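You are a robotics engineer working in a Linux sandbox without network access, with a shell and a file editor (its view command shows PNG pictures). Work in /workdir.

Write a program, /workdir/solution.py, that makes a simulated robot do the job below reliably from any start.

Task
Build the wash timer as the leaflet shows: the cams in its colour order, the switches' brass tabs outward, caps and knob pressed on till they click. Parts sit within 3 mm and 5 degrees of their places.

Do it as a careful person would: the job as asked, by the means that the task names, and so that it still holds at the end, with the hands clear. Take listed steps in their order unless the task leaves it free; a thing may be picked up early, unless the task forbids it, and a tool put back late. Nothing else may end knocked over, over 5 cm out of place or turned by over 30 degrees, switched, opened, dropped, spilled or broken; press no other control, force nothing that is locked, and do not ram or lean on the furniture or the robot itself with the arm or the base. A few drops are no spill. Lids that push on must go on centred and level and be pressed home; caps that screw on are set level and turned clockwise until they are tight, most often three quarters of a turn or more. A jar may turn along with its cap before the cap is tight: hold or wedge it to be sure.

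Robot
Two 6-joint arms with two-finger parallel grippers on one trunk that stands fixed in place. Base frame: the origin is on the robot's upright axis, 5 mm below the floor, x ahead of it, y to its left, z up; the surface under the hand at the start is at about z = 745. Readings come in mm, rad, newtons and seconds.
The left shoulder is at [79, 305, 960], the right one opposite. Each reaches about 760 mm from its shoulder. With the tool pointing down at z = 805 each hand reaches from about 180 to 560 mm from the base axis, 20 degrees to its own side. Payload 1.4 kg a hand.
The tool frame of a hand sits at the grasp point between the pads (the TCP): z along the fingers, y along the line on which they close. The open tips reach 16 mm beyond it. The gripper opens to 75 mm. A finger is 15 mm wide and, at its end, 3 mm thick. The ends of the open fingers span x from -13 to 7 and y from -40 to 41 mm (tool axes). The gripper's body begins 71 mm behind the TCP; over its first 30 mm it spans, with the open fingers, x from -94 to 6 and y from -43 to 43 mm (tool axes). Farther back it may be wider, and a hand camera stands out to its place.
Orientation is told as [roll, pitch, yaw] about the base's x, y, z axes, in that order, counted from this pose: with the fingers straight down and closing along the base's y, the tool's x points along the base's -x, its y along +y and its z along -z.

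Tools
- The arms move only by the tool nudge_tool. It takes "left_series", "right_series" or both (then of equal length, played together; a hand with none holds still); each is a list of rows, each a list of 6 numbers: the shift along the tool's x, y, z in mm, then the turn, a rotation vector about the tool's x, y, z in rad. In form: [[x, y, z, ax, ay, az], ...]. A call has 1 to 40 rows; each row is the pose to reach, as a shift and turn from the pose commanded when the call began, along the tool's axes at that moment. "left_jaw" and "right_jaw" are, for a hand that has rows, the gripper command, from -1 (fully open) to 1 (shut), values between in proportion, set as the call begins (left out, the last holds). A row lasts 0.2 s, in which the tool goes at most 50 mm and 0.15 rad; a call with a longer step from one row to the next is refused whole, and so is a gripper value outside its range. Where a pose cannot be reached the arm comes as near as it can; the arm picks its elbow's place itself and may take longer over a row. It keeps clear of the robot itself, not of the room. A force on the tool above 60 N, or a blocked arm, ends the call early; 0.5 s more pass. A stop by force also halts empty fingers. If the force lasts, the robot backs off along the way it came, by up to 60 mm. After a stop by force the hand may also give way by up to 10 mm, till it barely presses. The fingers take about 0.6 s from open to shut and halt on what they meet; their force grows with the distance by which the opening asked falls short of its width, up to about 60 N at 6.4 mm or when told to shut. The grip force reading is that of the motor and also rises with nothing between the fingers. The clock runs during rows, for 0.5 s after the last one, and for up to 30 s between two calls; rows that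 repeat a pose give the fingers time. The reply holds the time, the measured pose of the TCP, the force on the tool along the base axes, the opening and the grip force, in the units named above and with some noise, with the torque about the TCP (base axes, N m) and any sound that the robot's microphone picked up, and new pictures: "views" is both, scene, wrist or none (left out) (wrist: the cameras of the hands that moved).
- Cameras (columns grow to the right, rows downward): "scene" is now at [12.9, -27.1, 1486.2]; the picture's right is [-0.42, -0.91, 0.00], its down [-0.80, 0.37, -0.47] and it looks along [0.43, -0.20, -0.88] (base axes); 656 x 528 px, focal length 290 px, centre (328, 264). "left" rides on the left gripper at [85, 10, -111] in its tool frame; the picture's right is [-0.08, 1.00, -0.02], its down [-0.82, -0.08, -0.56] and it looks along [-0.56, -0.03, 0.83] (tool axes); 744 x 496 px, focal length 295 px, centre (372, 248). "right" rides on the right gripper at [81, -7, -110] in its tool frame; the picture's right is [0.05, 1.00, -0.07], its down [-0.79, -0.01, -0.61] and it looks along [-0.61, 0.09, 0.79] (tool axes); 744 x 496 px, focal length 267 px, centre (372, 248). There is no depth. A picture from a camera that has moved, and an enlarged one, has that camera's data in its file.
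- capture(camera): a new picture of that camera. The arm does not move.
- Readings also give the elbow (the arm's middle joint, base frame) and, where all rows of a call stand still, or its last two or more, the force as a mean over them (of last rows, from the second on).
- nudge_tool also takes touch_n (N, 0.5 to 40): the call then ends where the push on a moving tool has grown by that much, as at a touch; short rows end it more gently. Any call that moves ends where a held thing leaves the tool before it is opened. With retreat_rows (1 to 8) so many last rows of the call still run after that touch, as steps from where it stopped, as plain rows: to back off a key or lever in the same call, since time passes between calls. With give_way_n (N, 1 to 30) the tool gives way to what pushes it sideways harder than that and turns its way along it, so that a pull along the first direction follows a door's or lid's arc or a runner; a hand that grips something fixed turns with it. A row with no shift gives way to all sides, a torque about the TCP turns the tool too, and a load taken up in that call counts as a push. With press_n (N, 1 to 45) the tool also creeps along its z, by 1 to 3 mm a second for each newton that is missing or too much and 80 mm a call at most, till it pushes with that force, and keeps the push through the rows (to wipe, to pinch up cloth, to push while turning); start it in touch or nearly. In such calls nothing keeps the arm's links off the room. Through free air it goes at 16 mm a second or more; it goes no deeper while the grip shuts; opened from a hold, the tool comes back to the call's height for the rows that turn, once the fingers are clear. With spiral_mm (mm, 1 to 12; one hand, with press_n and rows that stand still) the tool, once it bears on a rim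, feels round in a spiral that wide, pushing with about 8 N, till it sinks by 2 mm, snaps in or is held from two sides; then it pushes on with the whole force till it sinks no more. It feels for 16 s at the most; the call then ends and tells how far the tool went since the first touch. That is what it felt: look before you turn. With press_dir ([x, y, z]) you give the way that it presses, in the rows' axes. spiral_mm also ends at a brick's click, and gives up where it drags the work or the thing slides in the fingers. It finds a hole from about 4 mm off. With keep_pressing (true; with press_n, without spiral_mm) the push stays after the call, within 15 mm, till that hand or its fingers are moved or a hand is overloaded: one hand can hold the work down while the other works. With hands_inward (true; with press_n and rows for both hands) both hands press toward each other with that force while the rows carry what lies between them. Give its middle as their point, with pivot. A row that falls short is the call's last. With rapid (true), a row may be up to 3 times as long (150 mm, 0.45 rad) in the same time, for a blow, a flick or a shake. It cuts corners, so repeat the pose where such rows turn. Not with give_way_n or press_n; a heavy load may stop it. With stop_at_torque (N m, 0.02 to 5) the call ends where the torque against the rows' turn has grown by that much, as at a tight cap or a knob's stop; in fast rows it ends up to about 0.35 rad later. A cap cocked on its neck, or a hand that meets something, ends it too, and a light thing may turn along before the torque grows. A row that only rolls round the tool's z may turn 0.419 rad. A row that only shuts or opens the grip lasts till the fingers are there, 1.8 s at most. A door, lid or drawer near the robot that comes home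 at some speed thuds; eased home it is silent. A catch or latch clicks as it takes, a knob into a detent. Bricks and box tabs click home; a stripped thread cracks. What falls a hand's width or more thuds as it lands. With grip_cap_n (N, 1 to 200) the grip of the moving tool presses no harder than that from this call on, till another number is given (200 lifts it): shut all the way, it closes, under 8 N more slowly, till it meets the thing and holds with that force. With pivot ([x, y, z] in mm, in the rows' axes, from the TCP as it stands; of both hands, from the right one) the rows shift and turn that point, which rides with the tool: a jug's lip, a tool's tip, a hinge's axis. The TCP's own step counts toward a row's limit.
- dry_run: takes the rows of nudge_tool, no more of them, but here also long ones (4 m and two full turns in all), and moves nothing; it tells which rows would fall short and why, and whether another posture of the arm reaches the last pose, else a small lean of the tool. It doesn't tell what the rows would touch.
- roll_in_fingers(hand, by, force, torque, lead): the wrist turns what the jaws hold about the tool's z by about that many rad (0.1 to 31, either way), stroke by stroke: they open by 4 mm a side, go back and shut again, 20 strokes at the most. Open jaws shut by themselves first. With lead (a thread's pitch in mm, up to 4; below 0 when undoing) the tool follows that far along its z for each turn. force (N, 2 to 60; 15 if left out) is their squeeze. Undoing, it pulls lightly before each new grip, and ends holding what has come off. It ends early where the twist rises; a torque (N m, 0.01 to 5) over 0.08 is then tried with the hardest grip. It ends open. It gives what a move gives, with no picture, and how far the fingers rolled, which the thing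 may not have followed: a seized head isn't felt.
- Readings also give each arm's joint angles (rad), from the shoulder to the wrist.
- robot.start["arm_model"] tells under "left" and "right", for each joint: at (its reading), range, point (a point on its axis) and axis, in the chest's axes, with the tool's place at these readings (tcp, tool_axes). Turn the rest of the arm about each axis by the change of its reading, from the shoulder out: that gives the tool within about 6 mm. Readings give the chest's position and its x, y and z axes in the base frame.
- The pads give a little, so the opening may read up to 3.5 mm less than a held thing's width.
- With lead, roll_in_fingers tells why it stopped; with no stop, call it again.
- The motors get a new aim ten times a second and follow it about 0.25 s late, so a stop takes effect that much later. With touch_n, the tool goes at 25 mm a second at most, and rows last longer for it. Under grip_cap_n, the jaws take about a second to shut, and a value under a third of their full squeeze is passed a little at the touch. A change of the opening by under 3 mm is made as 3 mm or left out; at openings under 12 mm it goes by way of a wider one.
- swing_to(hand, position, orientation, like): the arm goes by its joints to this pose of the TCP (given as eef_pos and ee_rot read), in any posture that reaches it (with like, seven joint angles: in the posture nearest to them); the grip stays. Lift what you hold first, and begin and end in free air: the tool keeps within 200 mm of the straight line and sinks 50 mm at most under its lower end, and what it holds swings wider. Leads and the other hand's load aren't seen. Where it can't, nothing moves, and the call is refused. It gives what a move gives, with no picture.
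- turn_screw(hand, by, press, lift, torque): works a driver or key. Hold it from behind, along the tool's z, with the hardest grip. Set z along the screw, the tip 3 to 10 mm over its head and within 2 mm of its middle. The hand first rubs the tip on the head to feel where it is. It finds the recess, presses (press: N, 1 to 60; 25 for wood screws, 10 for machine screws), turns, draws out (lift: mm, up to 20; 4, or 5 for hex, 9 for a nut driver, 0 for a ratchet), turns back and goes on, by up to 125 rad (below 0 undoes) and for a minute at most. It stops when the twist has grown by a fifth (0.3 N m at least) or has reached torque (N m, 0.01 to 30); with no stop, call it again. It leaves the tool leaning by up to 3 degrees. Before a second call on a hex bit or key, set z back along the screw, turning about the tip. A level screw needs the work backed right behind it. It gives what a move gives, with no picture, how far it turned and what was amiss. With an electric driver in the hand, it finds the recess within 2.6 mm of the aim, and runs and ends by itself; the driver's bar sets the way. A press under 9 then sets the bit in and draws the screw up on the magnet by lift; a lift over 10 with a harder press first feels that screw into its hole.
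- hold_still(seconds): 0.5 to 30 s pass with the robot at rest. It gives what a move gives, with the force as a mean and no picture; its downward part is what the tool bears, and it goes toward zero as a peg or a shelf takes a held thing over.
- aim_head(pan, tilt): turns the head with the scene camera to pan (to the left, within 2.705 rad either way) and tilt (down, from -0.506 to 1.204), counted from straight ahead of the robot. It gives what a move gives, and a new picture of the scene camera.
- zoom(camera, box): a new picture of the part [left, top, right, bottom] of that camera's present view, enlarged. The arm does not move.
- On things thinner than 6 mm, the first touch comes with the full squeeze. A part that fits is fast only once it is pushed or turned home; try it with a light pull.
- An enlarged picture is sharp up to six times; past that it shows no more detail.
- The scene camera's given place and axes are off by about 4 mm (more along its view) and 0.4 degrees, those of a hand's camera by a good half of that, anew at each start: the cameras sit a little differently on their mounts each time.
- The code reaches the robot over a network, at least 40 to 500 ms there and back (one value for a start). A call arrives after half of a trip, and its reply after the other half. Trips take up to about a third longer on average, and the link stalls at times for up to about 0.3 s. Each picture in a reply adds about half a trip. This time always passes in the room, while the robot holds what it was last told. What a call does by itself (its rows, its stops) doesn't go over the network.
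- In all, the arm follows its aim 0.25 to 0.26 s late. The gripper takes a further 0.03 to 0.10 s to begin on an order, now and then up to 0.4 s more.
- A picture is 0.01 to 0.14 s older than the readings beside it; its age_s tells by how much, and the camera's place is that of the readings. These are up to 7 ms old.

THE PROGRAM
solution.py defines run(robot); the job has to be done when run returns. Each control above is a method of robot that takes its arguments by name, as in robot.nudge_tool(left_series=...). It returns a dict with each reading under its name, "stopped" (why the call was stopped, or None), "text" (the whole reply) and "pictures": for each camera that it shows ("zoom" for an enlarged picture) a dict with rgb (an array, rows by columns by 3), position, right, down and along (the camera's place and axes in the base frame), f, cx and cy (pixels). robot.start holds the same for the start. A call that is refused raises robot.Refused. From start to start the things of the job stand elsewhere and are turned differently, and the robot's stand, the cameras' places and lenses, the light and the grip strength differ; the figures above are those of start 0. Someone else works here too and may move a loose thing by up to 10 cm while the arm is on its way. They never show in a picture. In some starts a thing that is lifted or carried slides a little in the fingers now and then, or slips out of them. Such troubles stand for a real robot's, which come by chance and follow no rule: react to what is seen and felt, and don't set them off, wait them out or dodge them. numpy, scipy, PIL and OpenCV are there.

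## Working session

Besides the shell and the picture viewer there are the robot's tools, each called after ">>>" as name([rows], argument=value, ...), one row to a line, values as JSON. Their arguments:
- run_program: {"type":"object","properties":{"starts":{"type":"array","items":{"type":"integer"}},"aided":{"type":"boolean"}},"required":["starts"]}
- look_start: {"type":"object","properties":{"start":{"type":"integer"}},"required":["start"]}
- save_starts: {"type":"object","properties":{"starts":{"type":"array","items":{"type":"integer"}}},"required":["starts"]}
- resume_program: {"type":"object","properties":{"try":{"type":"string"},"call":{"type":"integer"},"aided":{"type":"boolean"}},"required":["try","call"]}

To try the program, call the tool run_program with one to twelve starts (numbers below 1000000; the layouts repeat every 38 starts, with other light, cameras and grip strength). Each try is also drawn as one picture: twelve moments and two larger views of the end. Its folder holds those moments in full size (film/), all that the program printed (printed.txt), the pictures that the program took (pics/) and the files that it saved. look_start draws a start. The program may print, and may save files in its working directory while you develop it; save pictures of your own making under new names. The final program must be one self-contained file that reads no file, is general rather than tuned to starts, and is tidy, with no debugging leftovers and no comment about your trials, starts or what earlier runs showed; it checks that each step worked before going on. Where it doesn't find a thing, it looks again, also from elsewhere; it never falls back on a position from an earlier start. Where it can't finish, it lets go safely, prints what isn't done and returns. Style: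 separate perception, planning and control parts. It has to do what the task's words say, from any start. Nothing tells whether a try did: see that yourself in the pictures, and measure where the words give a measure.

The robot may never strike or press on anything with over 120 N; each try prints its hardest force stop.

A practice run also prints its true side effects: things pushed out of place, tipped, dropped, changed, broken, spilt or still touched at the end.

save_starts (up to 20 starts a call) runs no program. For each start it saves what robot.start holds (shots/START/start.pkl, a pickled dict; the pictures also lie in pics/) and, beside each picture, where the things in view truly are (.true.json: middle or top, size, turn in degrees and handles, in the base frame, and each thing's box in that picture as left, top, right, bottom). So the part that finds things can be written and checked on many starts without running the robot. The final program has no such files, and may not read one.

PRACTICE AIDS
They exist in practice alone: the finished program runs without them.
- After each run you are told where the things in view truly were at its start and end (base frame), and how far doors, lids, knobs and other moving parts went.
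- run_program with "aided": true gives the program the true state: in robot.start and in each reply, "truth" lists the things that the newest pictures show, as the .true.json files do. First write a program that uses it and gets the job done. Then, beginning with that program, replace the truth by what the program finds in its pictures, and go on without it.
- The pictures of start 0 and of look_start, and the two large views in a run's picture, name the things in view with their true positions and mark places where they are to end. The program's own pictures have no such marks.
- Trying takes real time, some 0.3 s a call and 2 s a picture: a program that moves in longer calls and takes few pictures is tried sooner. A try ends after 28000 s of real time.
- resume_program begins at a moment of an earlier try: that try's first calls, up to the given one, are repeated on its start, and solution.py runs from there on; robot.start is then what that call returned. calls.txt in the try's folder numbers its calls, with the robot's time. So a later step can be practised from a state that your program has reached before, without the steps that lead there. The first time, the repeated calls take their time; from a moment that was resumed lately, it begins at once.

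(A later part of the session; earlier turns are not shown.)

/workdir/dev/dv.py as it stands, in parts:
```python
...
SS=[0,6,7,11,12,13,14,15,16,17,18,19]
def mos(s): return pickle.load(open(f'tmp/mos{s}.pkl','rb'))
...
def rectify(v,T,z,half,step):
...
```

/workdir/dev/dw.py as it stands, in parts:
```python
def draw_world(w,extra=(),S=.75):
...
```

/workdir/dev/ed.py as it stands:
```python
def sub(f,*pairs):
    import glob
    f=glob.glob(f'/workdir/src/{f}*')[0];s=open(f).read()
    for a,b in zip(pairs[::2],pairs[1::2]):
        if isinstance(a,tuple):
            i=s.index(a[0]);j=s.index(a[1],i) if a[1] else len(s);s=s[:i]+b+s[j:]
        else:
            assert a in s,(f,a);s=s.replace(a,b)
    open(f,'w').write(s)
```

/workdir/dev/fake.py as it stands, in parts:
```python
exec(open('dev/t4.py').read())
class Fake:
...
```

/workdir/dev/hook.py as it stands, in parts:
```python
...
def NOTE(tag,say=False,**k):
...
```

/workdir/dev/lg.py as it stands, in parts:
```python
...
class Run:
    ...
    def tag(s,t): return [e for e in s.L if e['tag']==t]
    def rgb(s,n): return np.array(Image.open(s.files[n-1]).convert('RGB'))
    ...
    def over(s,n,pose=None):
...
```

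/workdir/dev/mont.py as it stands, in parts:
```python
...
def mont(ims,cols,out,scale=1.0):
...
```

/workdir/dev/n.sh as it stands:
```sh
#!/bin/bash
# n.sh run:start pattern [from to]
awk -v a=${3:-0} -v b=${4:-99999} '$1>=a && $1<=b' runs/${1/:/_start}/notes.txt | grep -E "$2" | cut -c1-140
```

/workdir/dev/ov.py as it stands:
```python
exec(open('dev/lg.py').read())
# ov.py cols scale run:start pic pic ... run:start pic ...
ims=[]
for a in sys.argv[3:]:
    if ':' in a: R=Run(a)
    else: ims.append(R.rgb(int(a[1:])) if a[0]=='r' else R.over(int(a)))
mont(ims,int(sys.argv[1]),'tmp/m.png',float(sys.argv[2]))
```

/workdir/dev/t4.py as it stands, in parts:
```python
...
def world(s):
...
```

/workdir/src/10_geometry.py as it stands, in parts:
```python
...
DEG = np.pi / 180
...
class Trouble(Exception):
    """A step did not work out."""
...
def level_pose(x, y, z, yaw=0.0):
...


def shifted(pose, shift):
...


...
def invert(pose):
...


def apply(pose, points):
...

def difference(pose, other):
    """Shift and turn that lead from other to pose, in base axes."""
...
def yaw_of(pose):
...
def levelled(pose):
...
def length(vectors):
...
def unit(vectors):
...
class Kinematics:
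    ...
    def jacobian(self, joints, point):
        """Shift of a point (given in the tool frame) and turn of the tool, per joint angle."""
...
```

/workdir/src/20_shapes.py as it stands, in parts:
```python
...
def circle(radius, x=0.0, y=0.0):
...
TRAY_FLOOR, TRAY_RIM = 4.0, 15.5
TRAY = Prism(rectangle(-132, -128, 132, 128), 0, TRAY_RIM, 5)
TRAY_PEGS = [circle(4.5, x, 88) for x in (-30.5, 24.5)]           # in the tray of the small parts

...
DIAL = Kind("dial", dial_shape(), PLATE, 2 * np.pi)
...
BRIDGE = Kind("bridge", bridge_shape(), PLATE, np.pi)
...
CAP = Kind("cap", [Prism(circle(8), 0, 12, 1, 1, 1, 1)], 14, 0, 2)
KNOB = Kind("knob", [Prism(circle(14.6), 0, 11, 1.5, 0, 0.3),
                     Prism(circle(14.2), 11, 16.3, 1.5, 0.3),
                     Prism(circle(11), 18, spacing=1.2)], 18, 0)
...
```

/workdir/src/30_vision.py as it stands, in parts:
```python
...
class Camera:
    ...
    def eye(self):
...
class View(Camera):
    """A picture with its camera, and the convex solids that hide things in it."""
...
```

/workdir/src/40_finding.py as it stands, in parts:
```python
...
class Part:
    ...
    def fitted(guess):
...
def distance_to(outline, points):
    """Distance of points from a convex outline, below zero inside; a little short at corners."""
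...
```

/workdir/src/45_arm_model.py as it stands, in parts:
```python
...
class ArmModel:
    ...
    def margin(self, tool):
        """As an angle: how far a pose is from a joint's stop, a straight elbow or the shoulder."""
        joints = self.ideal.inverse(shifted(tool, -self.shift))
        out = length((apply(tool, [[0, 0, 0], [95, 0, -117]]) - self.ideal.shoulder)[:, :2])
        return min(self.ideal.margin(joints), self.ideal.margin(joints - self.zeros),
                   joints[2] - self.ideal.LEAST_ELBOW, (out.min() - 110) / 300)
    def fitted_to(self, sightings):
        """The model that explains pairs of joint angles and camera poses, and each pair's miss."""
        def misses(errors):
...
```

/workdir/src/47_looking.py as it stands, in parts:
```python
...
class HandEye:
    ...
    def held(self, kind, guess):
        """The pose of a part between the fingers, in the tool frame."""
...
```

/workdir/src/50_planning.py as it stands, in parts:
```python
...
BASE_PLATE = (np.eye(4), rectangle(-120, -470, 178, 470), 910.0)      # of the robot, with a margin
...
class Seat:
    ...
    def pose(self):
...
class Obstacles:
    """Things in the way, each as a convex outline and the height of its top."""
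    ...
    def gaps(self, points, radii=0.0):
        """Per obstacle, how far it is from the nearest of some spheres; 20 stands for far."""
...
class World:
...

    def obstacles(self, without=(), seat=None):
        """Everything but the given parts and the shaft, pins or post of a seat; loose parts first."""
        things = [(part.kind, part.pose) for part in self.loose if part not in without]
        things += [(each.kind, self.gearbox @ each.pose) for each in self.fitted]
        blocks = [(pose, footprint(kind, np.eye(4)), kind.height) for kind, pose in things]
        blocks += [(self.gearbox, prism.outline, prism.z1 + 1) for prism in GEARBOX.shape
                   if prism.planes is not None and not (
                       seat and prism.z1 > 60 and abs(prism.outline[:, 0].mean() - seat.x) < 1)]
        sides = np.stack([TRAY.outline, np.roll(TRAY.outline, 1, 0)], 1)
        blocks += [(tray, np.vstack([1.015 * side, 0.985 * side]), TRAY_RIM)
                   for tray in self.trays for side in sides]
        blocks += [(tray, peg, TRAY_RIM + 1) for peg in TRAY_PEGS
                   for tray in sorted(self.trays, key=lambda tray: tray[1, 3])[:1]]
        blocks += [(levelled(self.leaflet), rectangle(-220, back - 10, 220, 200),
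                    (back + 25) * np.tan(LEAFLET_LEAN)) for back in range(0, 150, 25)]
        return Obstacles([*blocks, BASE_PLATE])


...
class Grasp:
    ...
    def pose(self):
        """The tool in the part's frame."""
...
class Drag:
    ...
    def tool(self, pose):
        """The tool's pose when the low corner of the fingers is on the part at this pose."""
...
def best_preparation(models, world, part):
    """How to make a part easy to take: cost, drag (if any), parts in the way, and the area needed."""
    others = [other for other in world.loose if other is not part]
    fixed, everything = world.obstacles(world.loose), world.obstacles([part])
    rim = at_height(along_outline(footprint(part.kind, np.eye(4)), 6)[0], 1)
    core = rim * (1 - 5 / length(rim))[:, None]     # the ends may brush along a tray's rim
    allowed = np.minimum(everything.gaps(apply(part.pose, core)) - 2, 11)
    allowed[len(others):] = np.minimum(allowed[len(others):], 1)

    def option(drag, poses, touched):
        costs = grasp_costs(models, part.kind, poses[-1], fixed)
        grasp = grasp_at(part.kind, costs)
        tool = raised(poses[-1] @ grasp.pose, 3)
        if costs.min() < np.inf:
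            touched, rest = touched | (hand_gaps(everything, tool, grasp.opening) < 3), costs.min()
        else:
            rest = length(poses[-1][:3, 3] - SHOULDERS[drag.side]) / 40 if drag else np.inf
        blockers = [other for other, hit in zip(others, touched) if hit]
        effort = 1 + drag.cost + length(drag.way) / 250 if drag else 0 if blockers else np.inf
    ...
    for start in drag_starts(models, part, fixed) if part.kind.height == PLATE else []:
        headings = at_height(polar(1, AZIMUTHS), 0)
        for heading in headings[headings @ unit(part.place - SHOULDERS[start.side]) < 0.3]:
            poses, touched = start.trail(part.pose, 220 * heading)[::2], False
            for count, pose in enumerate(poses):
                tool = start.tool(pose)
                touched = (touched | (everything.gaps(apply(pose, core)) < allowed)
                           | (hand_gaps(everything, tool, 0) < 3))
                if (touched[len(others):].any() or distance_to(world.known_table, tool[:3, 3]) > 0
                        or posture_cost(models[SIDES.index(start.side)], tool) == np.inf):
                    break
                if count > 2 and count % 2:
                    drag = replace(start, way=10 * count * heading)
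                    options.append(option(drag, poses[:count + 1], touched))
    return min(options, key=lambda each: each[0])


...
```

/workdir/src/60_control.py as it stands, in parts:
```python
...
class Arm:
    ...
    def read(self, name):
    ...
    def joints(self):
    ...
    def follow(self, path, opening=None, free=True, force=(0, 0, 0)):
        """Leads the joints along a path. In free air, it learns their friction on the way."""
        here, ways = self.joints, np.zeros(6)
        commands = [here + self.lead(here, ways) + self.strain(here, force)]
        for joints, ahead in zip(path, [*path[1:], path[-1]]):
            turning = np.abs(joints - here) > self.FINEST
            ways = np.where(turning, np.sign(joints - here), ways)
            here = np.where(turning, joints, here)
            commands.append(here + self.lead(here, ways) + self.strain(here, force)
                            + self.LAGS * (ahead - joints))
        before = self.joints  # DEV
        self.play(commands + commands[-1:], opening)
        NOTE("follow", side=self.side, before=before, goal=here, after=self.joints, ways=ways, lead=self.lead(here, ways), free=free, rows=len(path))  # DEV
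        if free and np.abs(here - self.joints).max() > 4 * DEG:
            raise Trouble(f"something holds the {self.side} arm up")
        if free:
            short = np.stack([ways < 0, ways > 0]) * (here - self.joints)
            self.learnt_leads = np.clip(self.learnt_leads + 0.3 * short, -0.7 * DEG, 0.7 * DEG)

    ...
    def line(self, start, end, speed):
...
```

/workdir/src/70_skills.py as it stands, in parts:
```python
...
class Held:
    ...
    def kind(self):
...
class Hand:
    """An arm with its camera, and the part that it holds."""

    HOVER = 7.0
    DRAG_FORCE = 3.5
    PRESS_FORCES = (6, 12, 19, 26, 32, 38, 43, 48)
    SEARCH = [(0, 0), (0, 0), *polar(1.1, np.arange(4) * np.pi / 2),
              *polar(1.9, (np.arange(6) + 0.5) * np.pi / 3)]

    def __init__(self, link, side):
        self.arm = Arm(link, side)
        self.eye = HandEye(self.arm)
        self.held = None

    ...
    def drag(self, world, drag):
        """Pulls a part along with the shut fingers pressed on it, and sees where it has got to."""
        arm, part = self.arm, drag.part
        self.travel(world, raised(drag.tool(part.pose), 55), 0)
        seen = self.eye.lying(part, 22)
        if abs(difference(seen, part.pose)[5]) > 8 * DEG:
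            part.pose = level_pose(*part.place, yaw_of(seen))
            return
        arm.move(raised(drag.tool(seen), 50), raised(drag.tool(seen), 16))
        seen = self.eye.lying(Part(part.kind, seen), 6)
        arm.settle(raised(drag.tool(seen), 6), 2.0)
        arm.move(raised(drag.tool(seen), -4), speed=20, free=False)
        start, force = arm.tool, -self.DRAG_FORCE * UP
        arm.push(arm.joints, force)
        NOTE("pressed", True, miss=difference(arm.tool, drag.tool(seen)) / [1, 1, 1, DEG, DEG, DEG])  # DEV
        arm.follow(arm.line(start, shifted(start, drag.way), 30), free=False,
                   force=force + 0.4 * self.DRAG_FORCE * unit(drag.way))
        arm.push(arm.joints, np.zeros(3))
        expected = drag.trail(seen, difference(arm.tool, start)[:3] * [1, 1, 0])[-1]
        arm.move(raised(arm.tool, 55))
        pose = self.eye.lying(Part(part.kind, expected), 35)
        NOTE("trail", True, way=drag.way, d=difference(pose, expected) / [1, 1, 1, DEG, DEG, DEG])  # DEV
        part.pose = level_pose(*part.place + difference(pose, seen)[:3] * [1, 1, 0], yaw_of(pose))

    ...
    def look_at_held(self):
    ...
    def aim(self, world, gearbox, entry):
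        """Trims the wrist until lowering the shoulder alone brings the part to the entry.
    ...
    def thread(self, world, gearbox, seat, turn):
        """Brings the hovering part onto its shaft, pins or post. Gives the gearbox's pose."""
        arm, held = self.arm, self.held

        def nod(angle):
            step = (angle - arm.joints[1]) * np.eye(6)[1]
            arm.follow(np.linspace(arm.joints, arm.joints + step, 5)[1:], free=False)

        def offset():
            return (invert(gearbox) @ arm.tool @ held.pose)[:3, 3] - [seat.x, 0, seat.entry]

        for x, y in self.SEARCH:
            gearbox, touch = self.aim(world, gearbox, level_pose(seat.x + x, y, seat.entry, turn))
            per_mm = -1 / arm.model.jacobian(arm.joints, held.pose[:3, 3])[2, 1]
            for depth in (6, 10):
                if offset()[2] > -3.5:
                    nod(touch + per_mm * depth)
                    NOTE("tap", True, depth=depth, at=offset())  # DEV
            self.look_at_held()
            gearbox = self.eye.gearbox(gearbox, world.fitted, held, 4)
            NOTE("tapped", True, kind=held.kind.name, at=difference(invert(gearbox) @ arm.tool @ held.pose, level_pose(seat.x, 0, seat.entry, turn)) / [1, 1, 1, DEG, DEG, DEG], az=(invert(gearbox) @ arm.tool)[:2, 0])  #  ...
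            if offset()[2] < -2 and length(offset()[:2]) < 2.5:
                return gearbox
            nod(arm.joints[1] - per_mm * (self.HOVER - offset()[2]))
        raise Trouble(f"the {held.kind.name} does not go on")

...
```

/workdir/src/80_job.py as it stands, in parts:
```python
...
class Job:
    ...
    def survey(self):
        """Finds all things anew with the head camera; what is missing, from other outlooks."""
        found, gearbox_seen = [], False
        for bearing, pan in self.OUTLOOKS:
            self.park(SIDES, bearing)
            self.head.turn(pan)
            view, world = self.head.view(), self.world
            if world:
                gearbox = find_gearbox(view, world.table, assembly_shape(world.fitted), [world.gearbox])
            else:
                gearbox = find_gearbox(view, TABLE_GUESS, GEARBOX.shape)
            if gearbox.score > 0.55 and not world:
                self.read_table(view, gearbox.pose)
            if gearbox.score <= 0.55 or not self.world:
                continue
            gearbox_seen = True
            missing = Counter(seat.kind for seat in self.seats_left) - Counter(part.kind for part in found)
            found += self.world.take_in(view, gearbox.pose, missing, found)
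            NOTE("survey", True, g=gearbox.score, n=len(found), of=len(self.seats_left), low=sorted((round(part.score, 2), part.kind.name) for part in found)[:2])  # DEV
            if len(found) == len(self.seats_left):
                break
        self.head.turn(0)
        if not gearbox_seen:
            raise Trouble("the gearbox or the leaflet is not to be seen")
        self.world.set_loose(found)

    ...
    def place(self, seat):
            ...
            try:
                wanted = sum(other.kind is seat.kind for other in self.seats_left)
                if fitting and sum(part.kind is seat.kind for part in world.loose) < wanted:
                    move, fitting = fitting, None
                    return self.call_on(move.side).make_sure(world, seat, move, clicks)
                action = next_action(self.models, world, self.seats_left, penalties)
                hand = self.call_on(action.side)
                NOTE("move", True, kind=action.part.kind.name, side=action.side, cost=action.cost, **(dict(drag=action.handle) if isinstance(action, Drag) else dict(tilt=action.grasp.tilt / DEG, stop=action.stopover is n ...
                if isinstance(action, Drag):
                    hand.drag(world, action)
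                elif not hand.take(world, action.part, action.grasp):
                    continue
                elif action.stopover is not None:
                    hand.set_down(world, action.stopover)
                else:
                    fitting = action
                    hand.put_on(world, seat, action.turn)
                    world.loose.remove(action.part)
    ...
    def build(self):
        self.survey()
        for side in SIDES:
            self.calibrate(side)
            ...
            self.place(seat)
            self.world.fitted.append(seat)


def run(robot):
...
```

```bash
cd /workdir && cat > dev/st.py <<'E'
exec(open('dev/lg.py').read())
# st.py run:start ... : taps per part, times, seated errors
for r in sys.argv[1:]:
    R=Run(r);out=[];n=0;a=0
    for e in R.L:
        if e['tag']=='tapped': n+=1;last=e
        if e['tag']=='aim': a+=1
        if e['tag']=='lowered' and n: out.append('%s %d/%d(%.0f)'%(last['kind'][:3],n,a,last['at'][2]));n=a=0
    S=np.array([e['at'] for e in R.tag('seated')])
    print(r,' '.join(out));print('   seated max xy %.1f z %.1f..%.1f tilt %.1f yaw %.1f minscore %.2f'%(length(S[:,:2]).max(),S[:,2].min(),S[:,2].max(),length(S[:,3:5]).max(),max(abs(e['at'][5]) for e in R.tag('seated') if K[e['kind']].period),min(e['score'] for e in R.tag('seated'))),
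      {w:round(float(min(e['score'] for e in R.shows.values() if e['what']==w)),2) for w in('own','lying','held','gearbox')})
E
python3 dev/st.py 013:0 013:13 013:14 013:19
cat > tmp/a.py <<'E'
exec(open('dev/lg.py').read())
for r in ('013:0','013:13','013:14','013:19'):
    R=Run(r)
    for e in R.L:
        if e['tag']=='aim': aim=e
        if e['tag']=='tapped' and e['kind']=='switch': print(r,e['n'],'OK ' if e['at'][2]<-3 else '   ',e['at'],e['az'].round(),'left',aim['left'][[0,1,3]],'h %.1f'%aim['miss'][2])
E
python3 tmp/a.py
```

```text
013:0 rat 1/2(-9) swi 1/4(-8) red 1/5(-6) swi 1/4(-6) whi 1/3(-5) swi 3/7(-5) blu 1/3(-4) swi 1/4(-10) yel 1/5(-6) swi 1/5(-3) gre 1/4(-6) swi 2/6(-5) ora 1/4(-5) pil 1/3(-6) pil 1/3(-6) bri 1/2(-6) cap 1/7(-9) cap 1/6(-9) dia 1/3(-7) kno 1/3(-6)
   seated max xy 1.5 z -3.4..0.5 tilt 0.8 yaw 0.9 minscore 0.91 {'own': 0.79, 'lying': 0.87, 'held': 0.8, 'gearbox': 0.71}
013:13 rat 1/3(-7) swi 1/2(-5) red 1/2(-8) swi 1/4(-5) whi 1/3(-5) swi 1/5(-6) blu 1/3(-5) swi 1/4(-5) yel 1/3(-4) swi 1/3(-4) gre 1/6(-4) swi 1/4(-4) ora 1/4(-6) pil 1/3(-6) pil 1/5(-5) bri 1/3(-6) cap 1/4(-6) cap 1/2(-9) dia 1/2(-6) kno 1/5(-7)
   seated max xy 0.9 z -2.0..1.0 tilt 1.0 yaw 1.2 minscore 0.77 {'own': 0.83, 'lying': 0.86, 'held': 0.82, 'gearbox': 0.76}
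013:14 rat 1/6(-10) swi 1/4(-3) red 1/6(-3) swi 1/7(-6) whi 1/4(-8) swi 1/7(-9) blu 1/2(-5) swi 1/2(-7) yel 1/5(-8) swi 1/6(-6) gre 1/2(-5) swi 1/7(-7) ora 1/3(-13) pil 1/3(-4) pil 1/4(-5) bri 1/5(-7) cap 1/1(-9) cap 1/6(-7) dia 1/5(-5) kno 1/4(-7)
   seated max xy 1.2 z -2.9..1.2 tilt 0.4 yaw 0.5 minscore 0.82 {'own': 0.83, 'lying': 0.14, 'held': 0.8, 'gearbox': 0.63}
013:19 rat 1/3(-7) swi 7/20(-2) red 1/5(-6) swi 1/2(-9) whi 1/4(-4) swi 1/7(-6) blu 1/2(-5) swi 1/3(-7) yel 1/5(-10) swi 3/8(-8) gre 1/3(-5) swi 1/7(-6) ora 1/3(-6) pil 1/3(-7) pil 1/3(-6) bri 1/7(-6) cap 1/4(-10) cap 2/4(-9) dia 1/2(-9) kno 1/3(-8)
   seated max xy 0.8 z -1.2..0.4 tilt 0.6 yaw 1.4 minscore 0.79 {'own': 0.78, 'lying': 0.22, 'held': 0.82, 'gearbox': 0.77}
013:0 138 OK  [ 0.84  0.17 -8.29  0.18 -0.1  -0.16] [-1.  0.] left [0.03 0.31 0.05] h -5.1
013:0 223 OK  [-0.22  0.38 -5.78  0.26 -0.38  0.23] [-1.  0.] left [0.61 0.22 0.08] h -6.6
013:0 300     [-0.78  0.15 -1.36  0.34  0.29  0.15] [-1.  0.] left [ 0.06  0.38 -0.01] h -6.3
013:0 306     [-0.74  0.08 -1.36  0.3   0.34  0.11] [-1.  0.] left [ 0.11  0.37 -0.15] h -5.9
013:0 315 OK  [ 0.78  0.51 -4.83  0.31 -0.13 -0.03] [-1.  0.] left [-0.19 -0.23 -0.19] h -5.8
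013:0 415 OK  [ -0.35   0.36 -10.06   1.15   0.65   0.16] [-1.  0.] left [ 0.32 -0.08 -0.1 ] h -6.9
013:0 496 OK  [-0.83  0.41 -3.41 -0.09  0.8   0.08] [-1.  0.] left [-0.16  0.05  0.  ] h -7.5
013:0 612     [-1.57  0.56 -0.66  0.61  0.75  0.1 ] [-1.  0.] left [ 0.68 -0.22 -0.01] h -5.6
013:0 619 OK  [-0.37  0.04 -4.73  0.89  0.55  0.12] [-1.  0.] left [-0.53  0.18  0.08] h -4.6
013:13 127 OK  [ 0.54  0.53 -5.22  0.83 -0.85 -0.16] [1. 0.] left [-0.19  0.05 -0.11] h -7.6
013:13 223 OK  [ 0.3   0.53 -5.    0.74 -1.52 -0.37] [1. 0.] left [-0.49 -0.38 -0.02] h -8.0
013:13 302 OK  [-0.33  0.47 -6.42  1.22 -1.27 -0.35] [1. 0.] left [-0.59 -0.57  0.01] h -10.3
013:13 378 OK  [-0.45  0.28 -5.32  0.85 -0.73 -0.07] [1. 0.] left [ 0.21  0.12 -0.06] h -5.2
013:13 446 OK  [-0.6   0.64 -4.42  0.59 -1.11 -0.25] [1. 0.] left [0.25 0.29 0.2 ] h -9.6
013:13 560 OK  [ 0.11  0.66 -4.14  1.04 -1.32 -0.22] [1. 0.] left [-0.32  0.05  0.02] h -10.3
013:14 142 OK  [ 0.29 -0.18 -3.46 -0.34 -0.88 -0.11] [ 1. -0.] left [ 0.08 -0.06  0.12] h -7.4
013:14 213 OK  [-0.38 -0.07 -6.46 -0.11 -0.85 -0.  ] [1. 0.] left [-0.89 -0.64 -0.01] h -1.9
013:14 283 OK  [-0.44 -0.33 -8.92 -0.67 -0.85  0.05] [ 1. -0.] left [-0.36 -0.54  0.13] h -10.8
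013:14 355 OK  [-0.55  0.2  -7.36  0.22 -1.06 -0.07] [ 1. -0.] left [-0.41 -0.01  0.05] h -6.9
013:14 458 OK  [-0.34 -0.44 -6.01 -0.13 -1.    0.08] [1. 0.] left [-0.21 -0.62 -0.12] h -8.5
013:14 572 OK  [-0.11 -0.11 -6.59  0.24 -1.18  0.08] [ 1. -0.] left [-1.72 -1.2  -0.  ] h -10.3
013:19 133     [-0.91 -0.05 -1.3   0.53 -0.41  0.12] [-1. -0.] left [-0.14  0.07  0.12] h -5.0
013:19 139     [-0.34 -0.18 -1.81  0.62 -0.89  0.17] [-1. -0.] left [ 0.16  0.25 -0.19] h -6.3
013:19 147     [-0.25  0.41 -1.7   0.73 -0.98  0.2 ] [-1. -0.] left [ 0.41 -0.22 -0.18] h -5.3
013:19 157     [-0.64  0.97 -1.63  0.83 -0.96 -0.05] [-1.  0.] left [-0.27  0.16  0.04] h -5.4
013:19 165     [-1.97 -0.39 -1.77  0.45 -0.62  0.14] [-1. -0.] left [-0.    0.48 -0.12] h -4.1
013:19 173     [-1.07 -0.69 -1.93  0.36 -0.74  0.04] [-1. -0.] left [ 0.2  -0.31 -0.05] h -6.2
013:19 191     [ 0.44  1.02 -2.2   0.73 -1.15 -0.1 ] [-1.  0.] left [0.69 0.05 0.05] h -4.4
013:19 271 OK  [ 0.03  0.46 -8.52 -0.2   0.35 -0.31] [-1.  0.] left [ 0.19 -0.29  0.04] h -6.6
013:19 376 OK  [-0.21  0.05 -6.15  0.53 -0.13  0.02] [-1.  0.] left [-0.04 -0.02  0.01] h -6.2
013:19 430 OK  [-0.07 -0.28 -6.64  0.27 -1.5   0.23] [-1. -0.] left [ 0.4   0.46 -0.06] h -5.9
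013:19 509     [-1.07  0.17 -1.61  0.5  -0.22  0.1 ] [-1.  0.] left [ 0.48 -0.03 -0.2 ] h -5.6
013:19 515     [-2.03  0.03 -0.72  0.58  0.24  0.21] [-1.  0.] left [ 0.07 -0.03 -0.11] h -8.0
013:19 527 OK  [-0.29  0.11 -7.86  0.5   0.33 -0.07] [-1.  0.] left [-0.58 -0.03 -0.03] h -6.5
013:19 642 OK  [-0.46  0.29 -5.89  0.16 -1.4  -0.03] [-1.  0.] left [ 0.28 -0.16  0.17] h -7.1
```

```bash
cd /workdir
cat > tmp/a.py <<'E'
exec(open('dev/lg.py').read())
ims=[]
for r in ('013:0','013:13','013:19'):
    R=Run(r);ns=[n for n,e in R.shows.items() if e.get('kind')=='knob']
    for n in (ns[1],ns[-1]): ims.append((255*(R.rgb(n)/255)**.55).astype(np.uint8))
mont(ims,3,'tmp/m.png',.55)
E
python3 tmp/a.py
```

```text
(no output)
```

View /workdir/tmp/m.png

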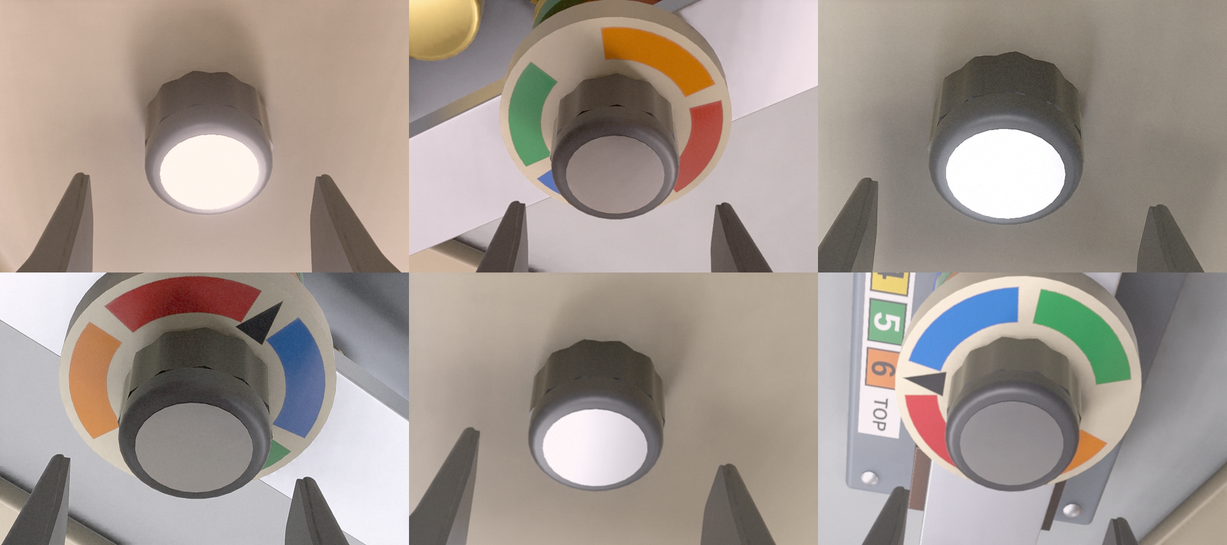

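```bash
cd /workdir && cat dev/t4.py dev/dw.py && cat > tmp/a.py <<'E'
exec(open('dev/t4.py').read())
exec(open('dev/lg.py').read().split('\n',1)[1])
ims=[]
for s in SS:
    w=world(s);v=View(mos(s));t=sorted(w.trays,key=lambda t:t[1,3])[0]
    I=rectify(v,t@level_pose(0,88,0),4,55,.4)
    for p in TRAY_PEGS: cv2.polylines(I,[np.int32(((p-[0,88])*[1,-1]+55)/.4)],True,(255,0,255),1)
    ims.append(cv2.putText(I,str(s),(5,20),0,.6,(255,0,255),2))
for r,n in (('013:13',147),('013:19',216)):
    ims.append(cv2.resize(Run(r).over(n)[:,124:620],(275,275)))
mont(ims,5,'tmp/m.png',1)
E
python3 tmp/a.py
```

```text
exec(open('dev/dv.py').read())
import os
ALL=[*CAMS.values(),RATCHET,DIAL,SWITCH,BRIDGE,SPACER,CAP,KNOB];K={k.name:k for k in ALL}
if not os.path.exists('tmp/worlds.pkl'):
    R=pickle.load(open('tmp/found.pkl','rb'));W={}
    for s in SS:
        v=View(mos(s));G,parts=R[s];lf=find_leaflet(v,G[2,3]).pose;tr=find_trays(v,G[2,3],yaw_of(lf)+np.pi/2)
        W[s]=(G,lf,tr,parts)
    pickle.dump(W,open('tmp/worlds.pkl','wb'))
M=[ArmModel(Kinematics(s),np.eye(4)) for s in SIDES]
def world(s):
    G,lf,tr,parts=pickle.load(open('tmp/worlds.pkl','rb'))[s]
    w=World(levelled(G),lf,tr);w.set_loose([Part(K[n],levelled(p)) for n,p in parts])
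    for p in w.loose: p.pose[2,3]=w.floor(p.place)
    return w
if __name__=='__main__' and 't4' in sys.argv[0]:
  for s in (map(int,sys.argv[1:]) if sys.argv[1:] else SS):
    w=world(s);t=time.time();out=[]
    seats=assembly_steps('red white blue yellow green orange'.split())
    while seats:
        seat=seats[0];o=seat.kind.name[:3]+':';part=None
        for i in range(7):
            try: m=next_action(M,w,seats)
            except Trouble: o+='XXX';break
            if isinstance(m,Drag):
                o+='(drag%s%d t%d c%.1f)'%(m.side[0],length(m.way),180-lean_of(m.rotation)/DEG,m.cost);m.part.pose=m.trail(m.part.pose,m.way)[-1];continue
            o+=('%s%d' if m.part.kind is seat.kind else '['+m.part.kind.name[:3]+'%s%d]')%(m.side[0].upper(),round(m.grasp.tilt/DEG))+'!'*int(m.cost>5.5)
            if m.stopover is None: part=m.part;break
            m.part.pose=m.stopover
        if any(c in o for c in '([X!') or m.grasp.tilt>.4: out.append(o)
        w.loose.remove(part or [p for p in w.loose if p.kind is seat.kind][0]);w.fitted.append(seats.pop(0))
    print(s,round(time.time()-t),' '.join(out),flush=True)
def draw_world(w,extra=(),S=.75):
    I=np.full((int(800*S),int(1000*S),3),255,np.uint8);y0=w.gearbox[1,3]+420
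    def P(o,c,t=1): cv2.polylines(I,[np.int32(np.c_[y0-o[:,1],850-o[:,0]]*S)],True,c,t,cv2.LINE_AA)
    for o in w.tray_outlines(): P(o,(160,120,60))
    for p in TRAY_PEGS: P(apply(sorted(w.trays,key=lambda t:t[1,3])[0],at_height(p,0)),(160,120,60))
    P(w.known_table,(200,200,200));P(footprint(GEARBOX,w.gearbox),(0,0,0));P(BASE_PLATE[1],(99,99,99));P(apply(w.leaflet,at_height(LEAFLET[0].outline,0)),(0,150,0))
    for p in w.loose: P(footprint(p.kind,p.pose),(0,0,255))
    for s in SIDES: P(circle(500,*SHOULDERS[s][:2]),(255,200,200));P(circle(5,*SHOULDERS[s][:2]),(255,0,0))
    for o in extra: P(o,(255,0,255))
    return I
```

View /workdir/tmp/m.png

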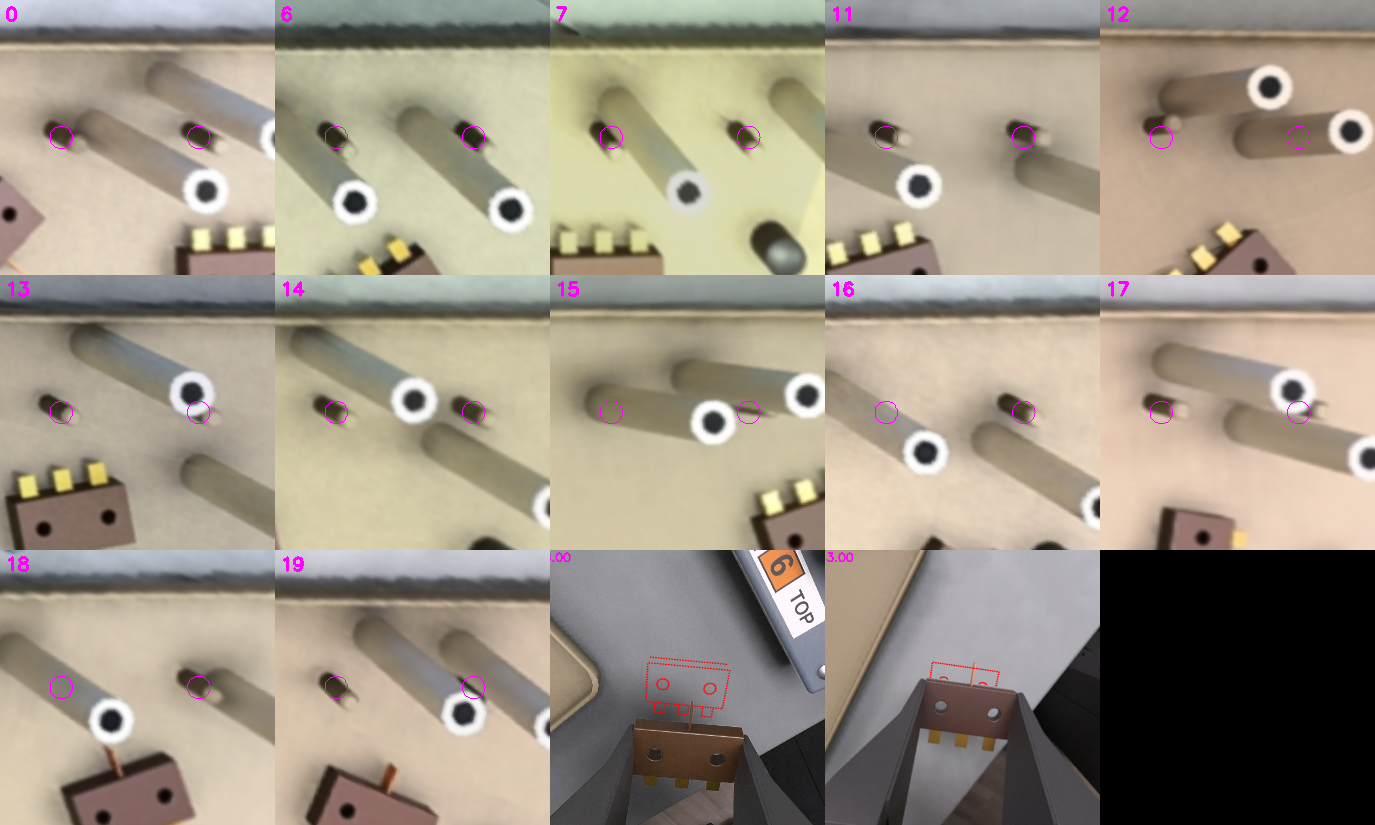

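```bash
cd /workdir && cat > dev/sl.py <<'E'
exec(open('dev/lg.py').read())
# sl.py run:start... : slides in the fingers between two looks at the held part
for r in sys.argv[1:]:
    R=Run(r);last=None;n=0;tap=0
    for e in R.L:
        if e['tag']=='move': last=None;tap=0
        if e['tag']=='tap': tap=1
        if e['tag']=='show' and e['what']=='held':
            p=invert(e['tool'])@e['pose']
            if last is None: n+=1
            else:
                d=difference(p,last)/[1,1,1,DEG,DEG,DEG]
                if not K[e['kind']].period: d[5]=0
                if length(d[:3])>1.8 or length(d[3:])>2.5: print(r,e['n'],'pic',e['pic'],e['kind'],'tap'*tap,d,'%.2f'%e['score'])
            last=p
    print(r,n,'carries')
E
python3 dev/sl.py 013:0 013:13 013:14 013:19; python3 dev/ov.py 3 .5 013:0 287 013:14 r334 013:19 r125 >/dev/null; dev/n.sh 013:14 . 819 822; dev/n.sh 013:19 . 278 282;  dev/n.sh 013:0 . 740 750
```

```text
013:0 211 pic 90 switch  [ 0.99 -0.03  4.2  -0.11  0.98 -0.08] 0.96
013:0 32 carries
013:13 28 carries
013:14 130 pic 62 switch  [ 1.07 -0.06  5.77  0.3  -1.22 -0.09] 0.98
013:14 600 pic 256 orange cam tap [-0.71  0.03  2.9  -0.06 -0.51  0.05] 0.96
013:14 31 carries
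013:19 122 pic 58 switch  [-1.05 -0.02  1.48  0.14 -1.82  0.02] 0.98
013:19 358 pic 162 switch  [-1.15 -0.    1.61  0.   -2.   -0.06] 0.99
013:19 498 pic 220 switch  [-1.25  0.08  1.69  0.08 -1.67  0.03] 0.99
013:19 27 carries
819   (seated pic 332 score 0.93)
819 seated kind=cap score=0.93 at=[0.03 -0.30 0.66 -0.02 -0.08 -0.04]
819 move kind=cap side=right cost=6.64 tilt=10.00 stop=True
822   (lying pic 333 score 0.14)
822 trouble what=the cap is not where it was
278 move kind=white cam side=left cost=2.06 tilt=10.00 stop=True
280   (lying pic 126 score 0.97)
280 seen d=[-2.47 1.21 -4.88 0.50 0.35 0.01]
282   (lying pic 127 score 0.22)
282 trouble what=the white cam is not where it was
740 survey g=0.90 n=5 of=5 low=[(np.float64(0.81), 'cap'), (np.float64(0.94), 'knob')]
740 move kind=bridge side=right cost=2.72 tilt=-12.00 stop=True
742   (lying pic 301 score 0.92)
742 seen d=[0.42 -4.57 3.00 -0.25 -0.06 -0.39]
744   (lying pic 302 score 0.99)
744 seen2 d=[-1.03 2.79 -2.46 0.27 -0.12 0.42] miss=[3.22 1.35 2.89 0.14 -0.98 0.16]
749 down miss=[0.53 -0.14 1.27 0.10 -0.34 -0.03]
```

```bash
cd /workdir && cat > tmp/e.py <<'E'
exec(open('dev/ed.py').read())
sub('20','TRAY_PEGS = [circle(4.5, x, 88) for x in (-30.5, 24.5)]           #','TRAY_PEGS = [circle(4.5, x, 89.5) for x in (-32.5, 22.5)]         #')
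sub('45','''(out.min() - 110) / 300)
''','''(out.min() - 110) / 300)

''')
sub('47','< 9999','< 35')
sub('60',('        if free and np.abs(here','            short = '),'''        if free and length(difference(self.model.tool(here), self.tool)[:3]) > 25:
            raise Trouble(f"something holds the {self.side} arm up")
        if free and here[2] > 42 * DEG:           # a nearly straight arm follows only loosely
''')
sub('70',('        for x, y in self.SEARCH:','        raise Trouble(f"the {held.kind.name} does not go on")'),'''        drift = np.zeros(2)                       # of the part from where it is aimed
        for spot in self.SEARCH:
            entry = level_pose(*spot - drift + [seat.x, 0], seat.entry - self.CHAMFER, turn)
            gearbox, touch = self.aim(world, gearbox, entry)
            per_mm = -1 / arm.model.jacobian(arm.joints, held.pose[:3, 3])[2, 1]
            for depth in (5, 9):
                if offset()[2] > -4:
                    nod(touch + per_mm * depth)
                    NOTE("tap", True, depth=depth, at=offset())  # DEV
            self.look_at_held()
            gearbox = self.eye.gearbox(gearbox, world.fitted, held, 4)
            NOTE("tapped", True, kind=held.kind.name, at=difference(invert(gearbox) @ arm.tool @ held.pose, level_pose(seat.x, 0, seat.entry, turn)) / [1, 1, 1, DEG, DEG, DEG], az=(invert(gearbox) @ arm.tool)[:2, 0])  # DEV
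            if offset()[2] < -2.5 and length(offset()[:2]) < 2.5:
                return gearbox
            drift = np.clip(drift + 0.7 * (offset()[:2] - spot), -1.2, 1.2)
            nod(arm.joints[1] - per_mm * (self.HOVER - offset()[2]))
''','''    HOVER = 7.0
    DRAG_FORCE = 3.5
''','''    HOVER, CHAMFER = 7.0, 1.2
    DRAG_FORCE, LONGEST_DRAG = 3.5, 90.0
''','''        arm.follow(arm.line(start, shifted(start, drag.way), 30), free=False,
                   force=force + 0.4 * self.DRAG_FORCE * unit(drag.way))''','''        way = drag.way / np.ceil(length(drag.way) / self.LONGEST_DRAG - 0.01)
        arm.follow(arm.line(start, shifted(start, way), 30), free=False,
                   force=force + 0.4 * self.DRAG_FORCE * unit(way))''','way=drag.way, d=','way=way, d=')
sub('50',('        sides = np.stack([TRAY.outline','        blocks += [(levelled(self.leaflet)'),'''        sides = np.stack([TRAY.outline, np.roll(TRAY.outline, 1, 0)], 1)
        blocks += [(tray, np.vstack([1.015 * side, 0.985 * side]), TRAY_RIM)
                   for tray in self.trays for side in sides] + self.pegs()
''','''    def obstacles(self, without''','''    def pegs(self):
        return [(tray, peg, TRAY_RIM + 1) for peg in TRAY_PEGS
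                for tray in sorted(self.trays, key=lambda tray: tray[1, 3])[:1]]

    def obstacles(self, without''','''    allowed[len(others):] = np.minimum(allowed[len(others):], 1)
''','''    allowed[len(others):] = np.minimum(allowed[len(others):], 1)
    pegs = Obstacles([*world.pegs(), BASE_PLATE])
    off_pegs = np.minimum(pegs.gaps(apply(part.pose, rim)) - 0.5, 8)
''','''                if (touched[len(others):].any() or distance_to(world.known_table, tool[:3, 3]) > 0
''','''                if (touched[len(others):].any() or (pegs.gaps(apply(pose, rim)) < off_pegs).any()
                        or distance_to(world.known_table, tool[:3, 3]) > 0
''')
sub('80','n=len(found), of=len(self.seats_left), low=sorted((round(part.score, 2), part.kind.name) for part in found)[:2])  # DEV','n=len(found), of=len(self.seats_left), trays=np.array([[*t[:2, 3], yaw_of(t) / DEG] for t in sorted(self.world.trays, key=lambda t: t[1, 3])]), low=sorted((round(float(part.score), 2), part.kind.name) for part in found)[:1])  # DEV',
'''                if isinstance(action, Drag):
''','''                NOTE("world", gearbox=world.gearbox, leaflet=world.leaflet, trays=world.trays, known=world.known_table, fitted=len(world.fitted), loose=[(p.kind.name, p.pose) for p in world.loose])  # DEV
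                if isinstance(action, Drag):
''','''            self.world.fitted.append(seat)
''','''            self.world.fitted.append(seat)
        self.survey()  # DEV
''')
E
python3 tmp/e.py && sed -i 's/for i in range(7):/for i in range(12):/; s/m.part.pose=m.trail(m.part.pose,m.way)\[-1\]/m.part.pose=m.trail(m.part.pose,m.way\/np.ceil(length(m.way)\/90-.01))[-1]/' dev/t4.py && (python3 dev/t4.py 0 6 7 11 12 13 & python3 dev/t4.py 14 15 16 17 18 19; wait)
```

```text
0 19 gre:(dragl130 t42 c0.6)L-24R10 bri:(dragr50 t30 c0.0)R18
14 25 pil:R26!L32! bri:(dragr30 t46 c1.0)(dragr30 t38 c0.5)(dragr30 t42 c0.6)(dragr30 t38 c0.5)(dragr30 t42 c0.6)(dragr30 t38 c0.5)(dragr30 t42 c0.6)(dragr30 t38 c0.5)(dragr30 t42 c0.6)(dragr30 t38 c0.5)(dragr30 t42 c0.6)(dragr30 t38 c0.5) cap:R32!
6 13 bri:[capR18](dragr50 t30 c0.0)R32R10
15 14 swi:(dragr29 t30 c0.0)R10 bri:(dragr90 t30 c0.0)R26
7 20 pil:R32! bri:(dragr30 t30 c0.0)R32R10 cap:R32!
16 20 swi:(dragr30 t30 c0.1)R10R10 pil:R26 bri:(dragr49 t30 c0.0)R-24R10 cap:R26
17 10 pil:R26 bri:(dragr50 t30 c0.0)R10
18 6 bri:(dragr50 t30 c0.0)R37R10
11 31 pil:R26 bri:[capR26](dragr170 t34 c0.2)R-12L10
19 10 swi:(dragr30 t30 c0.0)R10R10 bri:(dragr30 t30 c0.0)R10
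12 30 dia:(dragl70 t42 c1.7)L32L10
13 15 swi:(dragr29 t30 c0.0)R10R10 swi:(dragr29 t30 c0.0)R10
```

```bash
cd /workdir && cat > tmp/a.py <<'E'
exec(open('dev/t4.py').read());exec(open('dev/dw.py').read())
ims=[]
for s in (14,11,6,12):
    w=world(s);w.loose=[p for p in w.loose if p.kind in (BRIDGE,CAP,KNOB,DIAL)];ims.append(draw_world(w,S=.62))
mont(ims,2,'tmp/m.png',1)
E
python3 tmp/a.py
```

```text
(no output)
```

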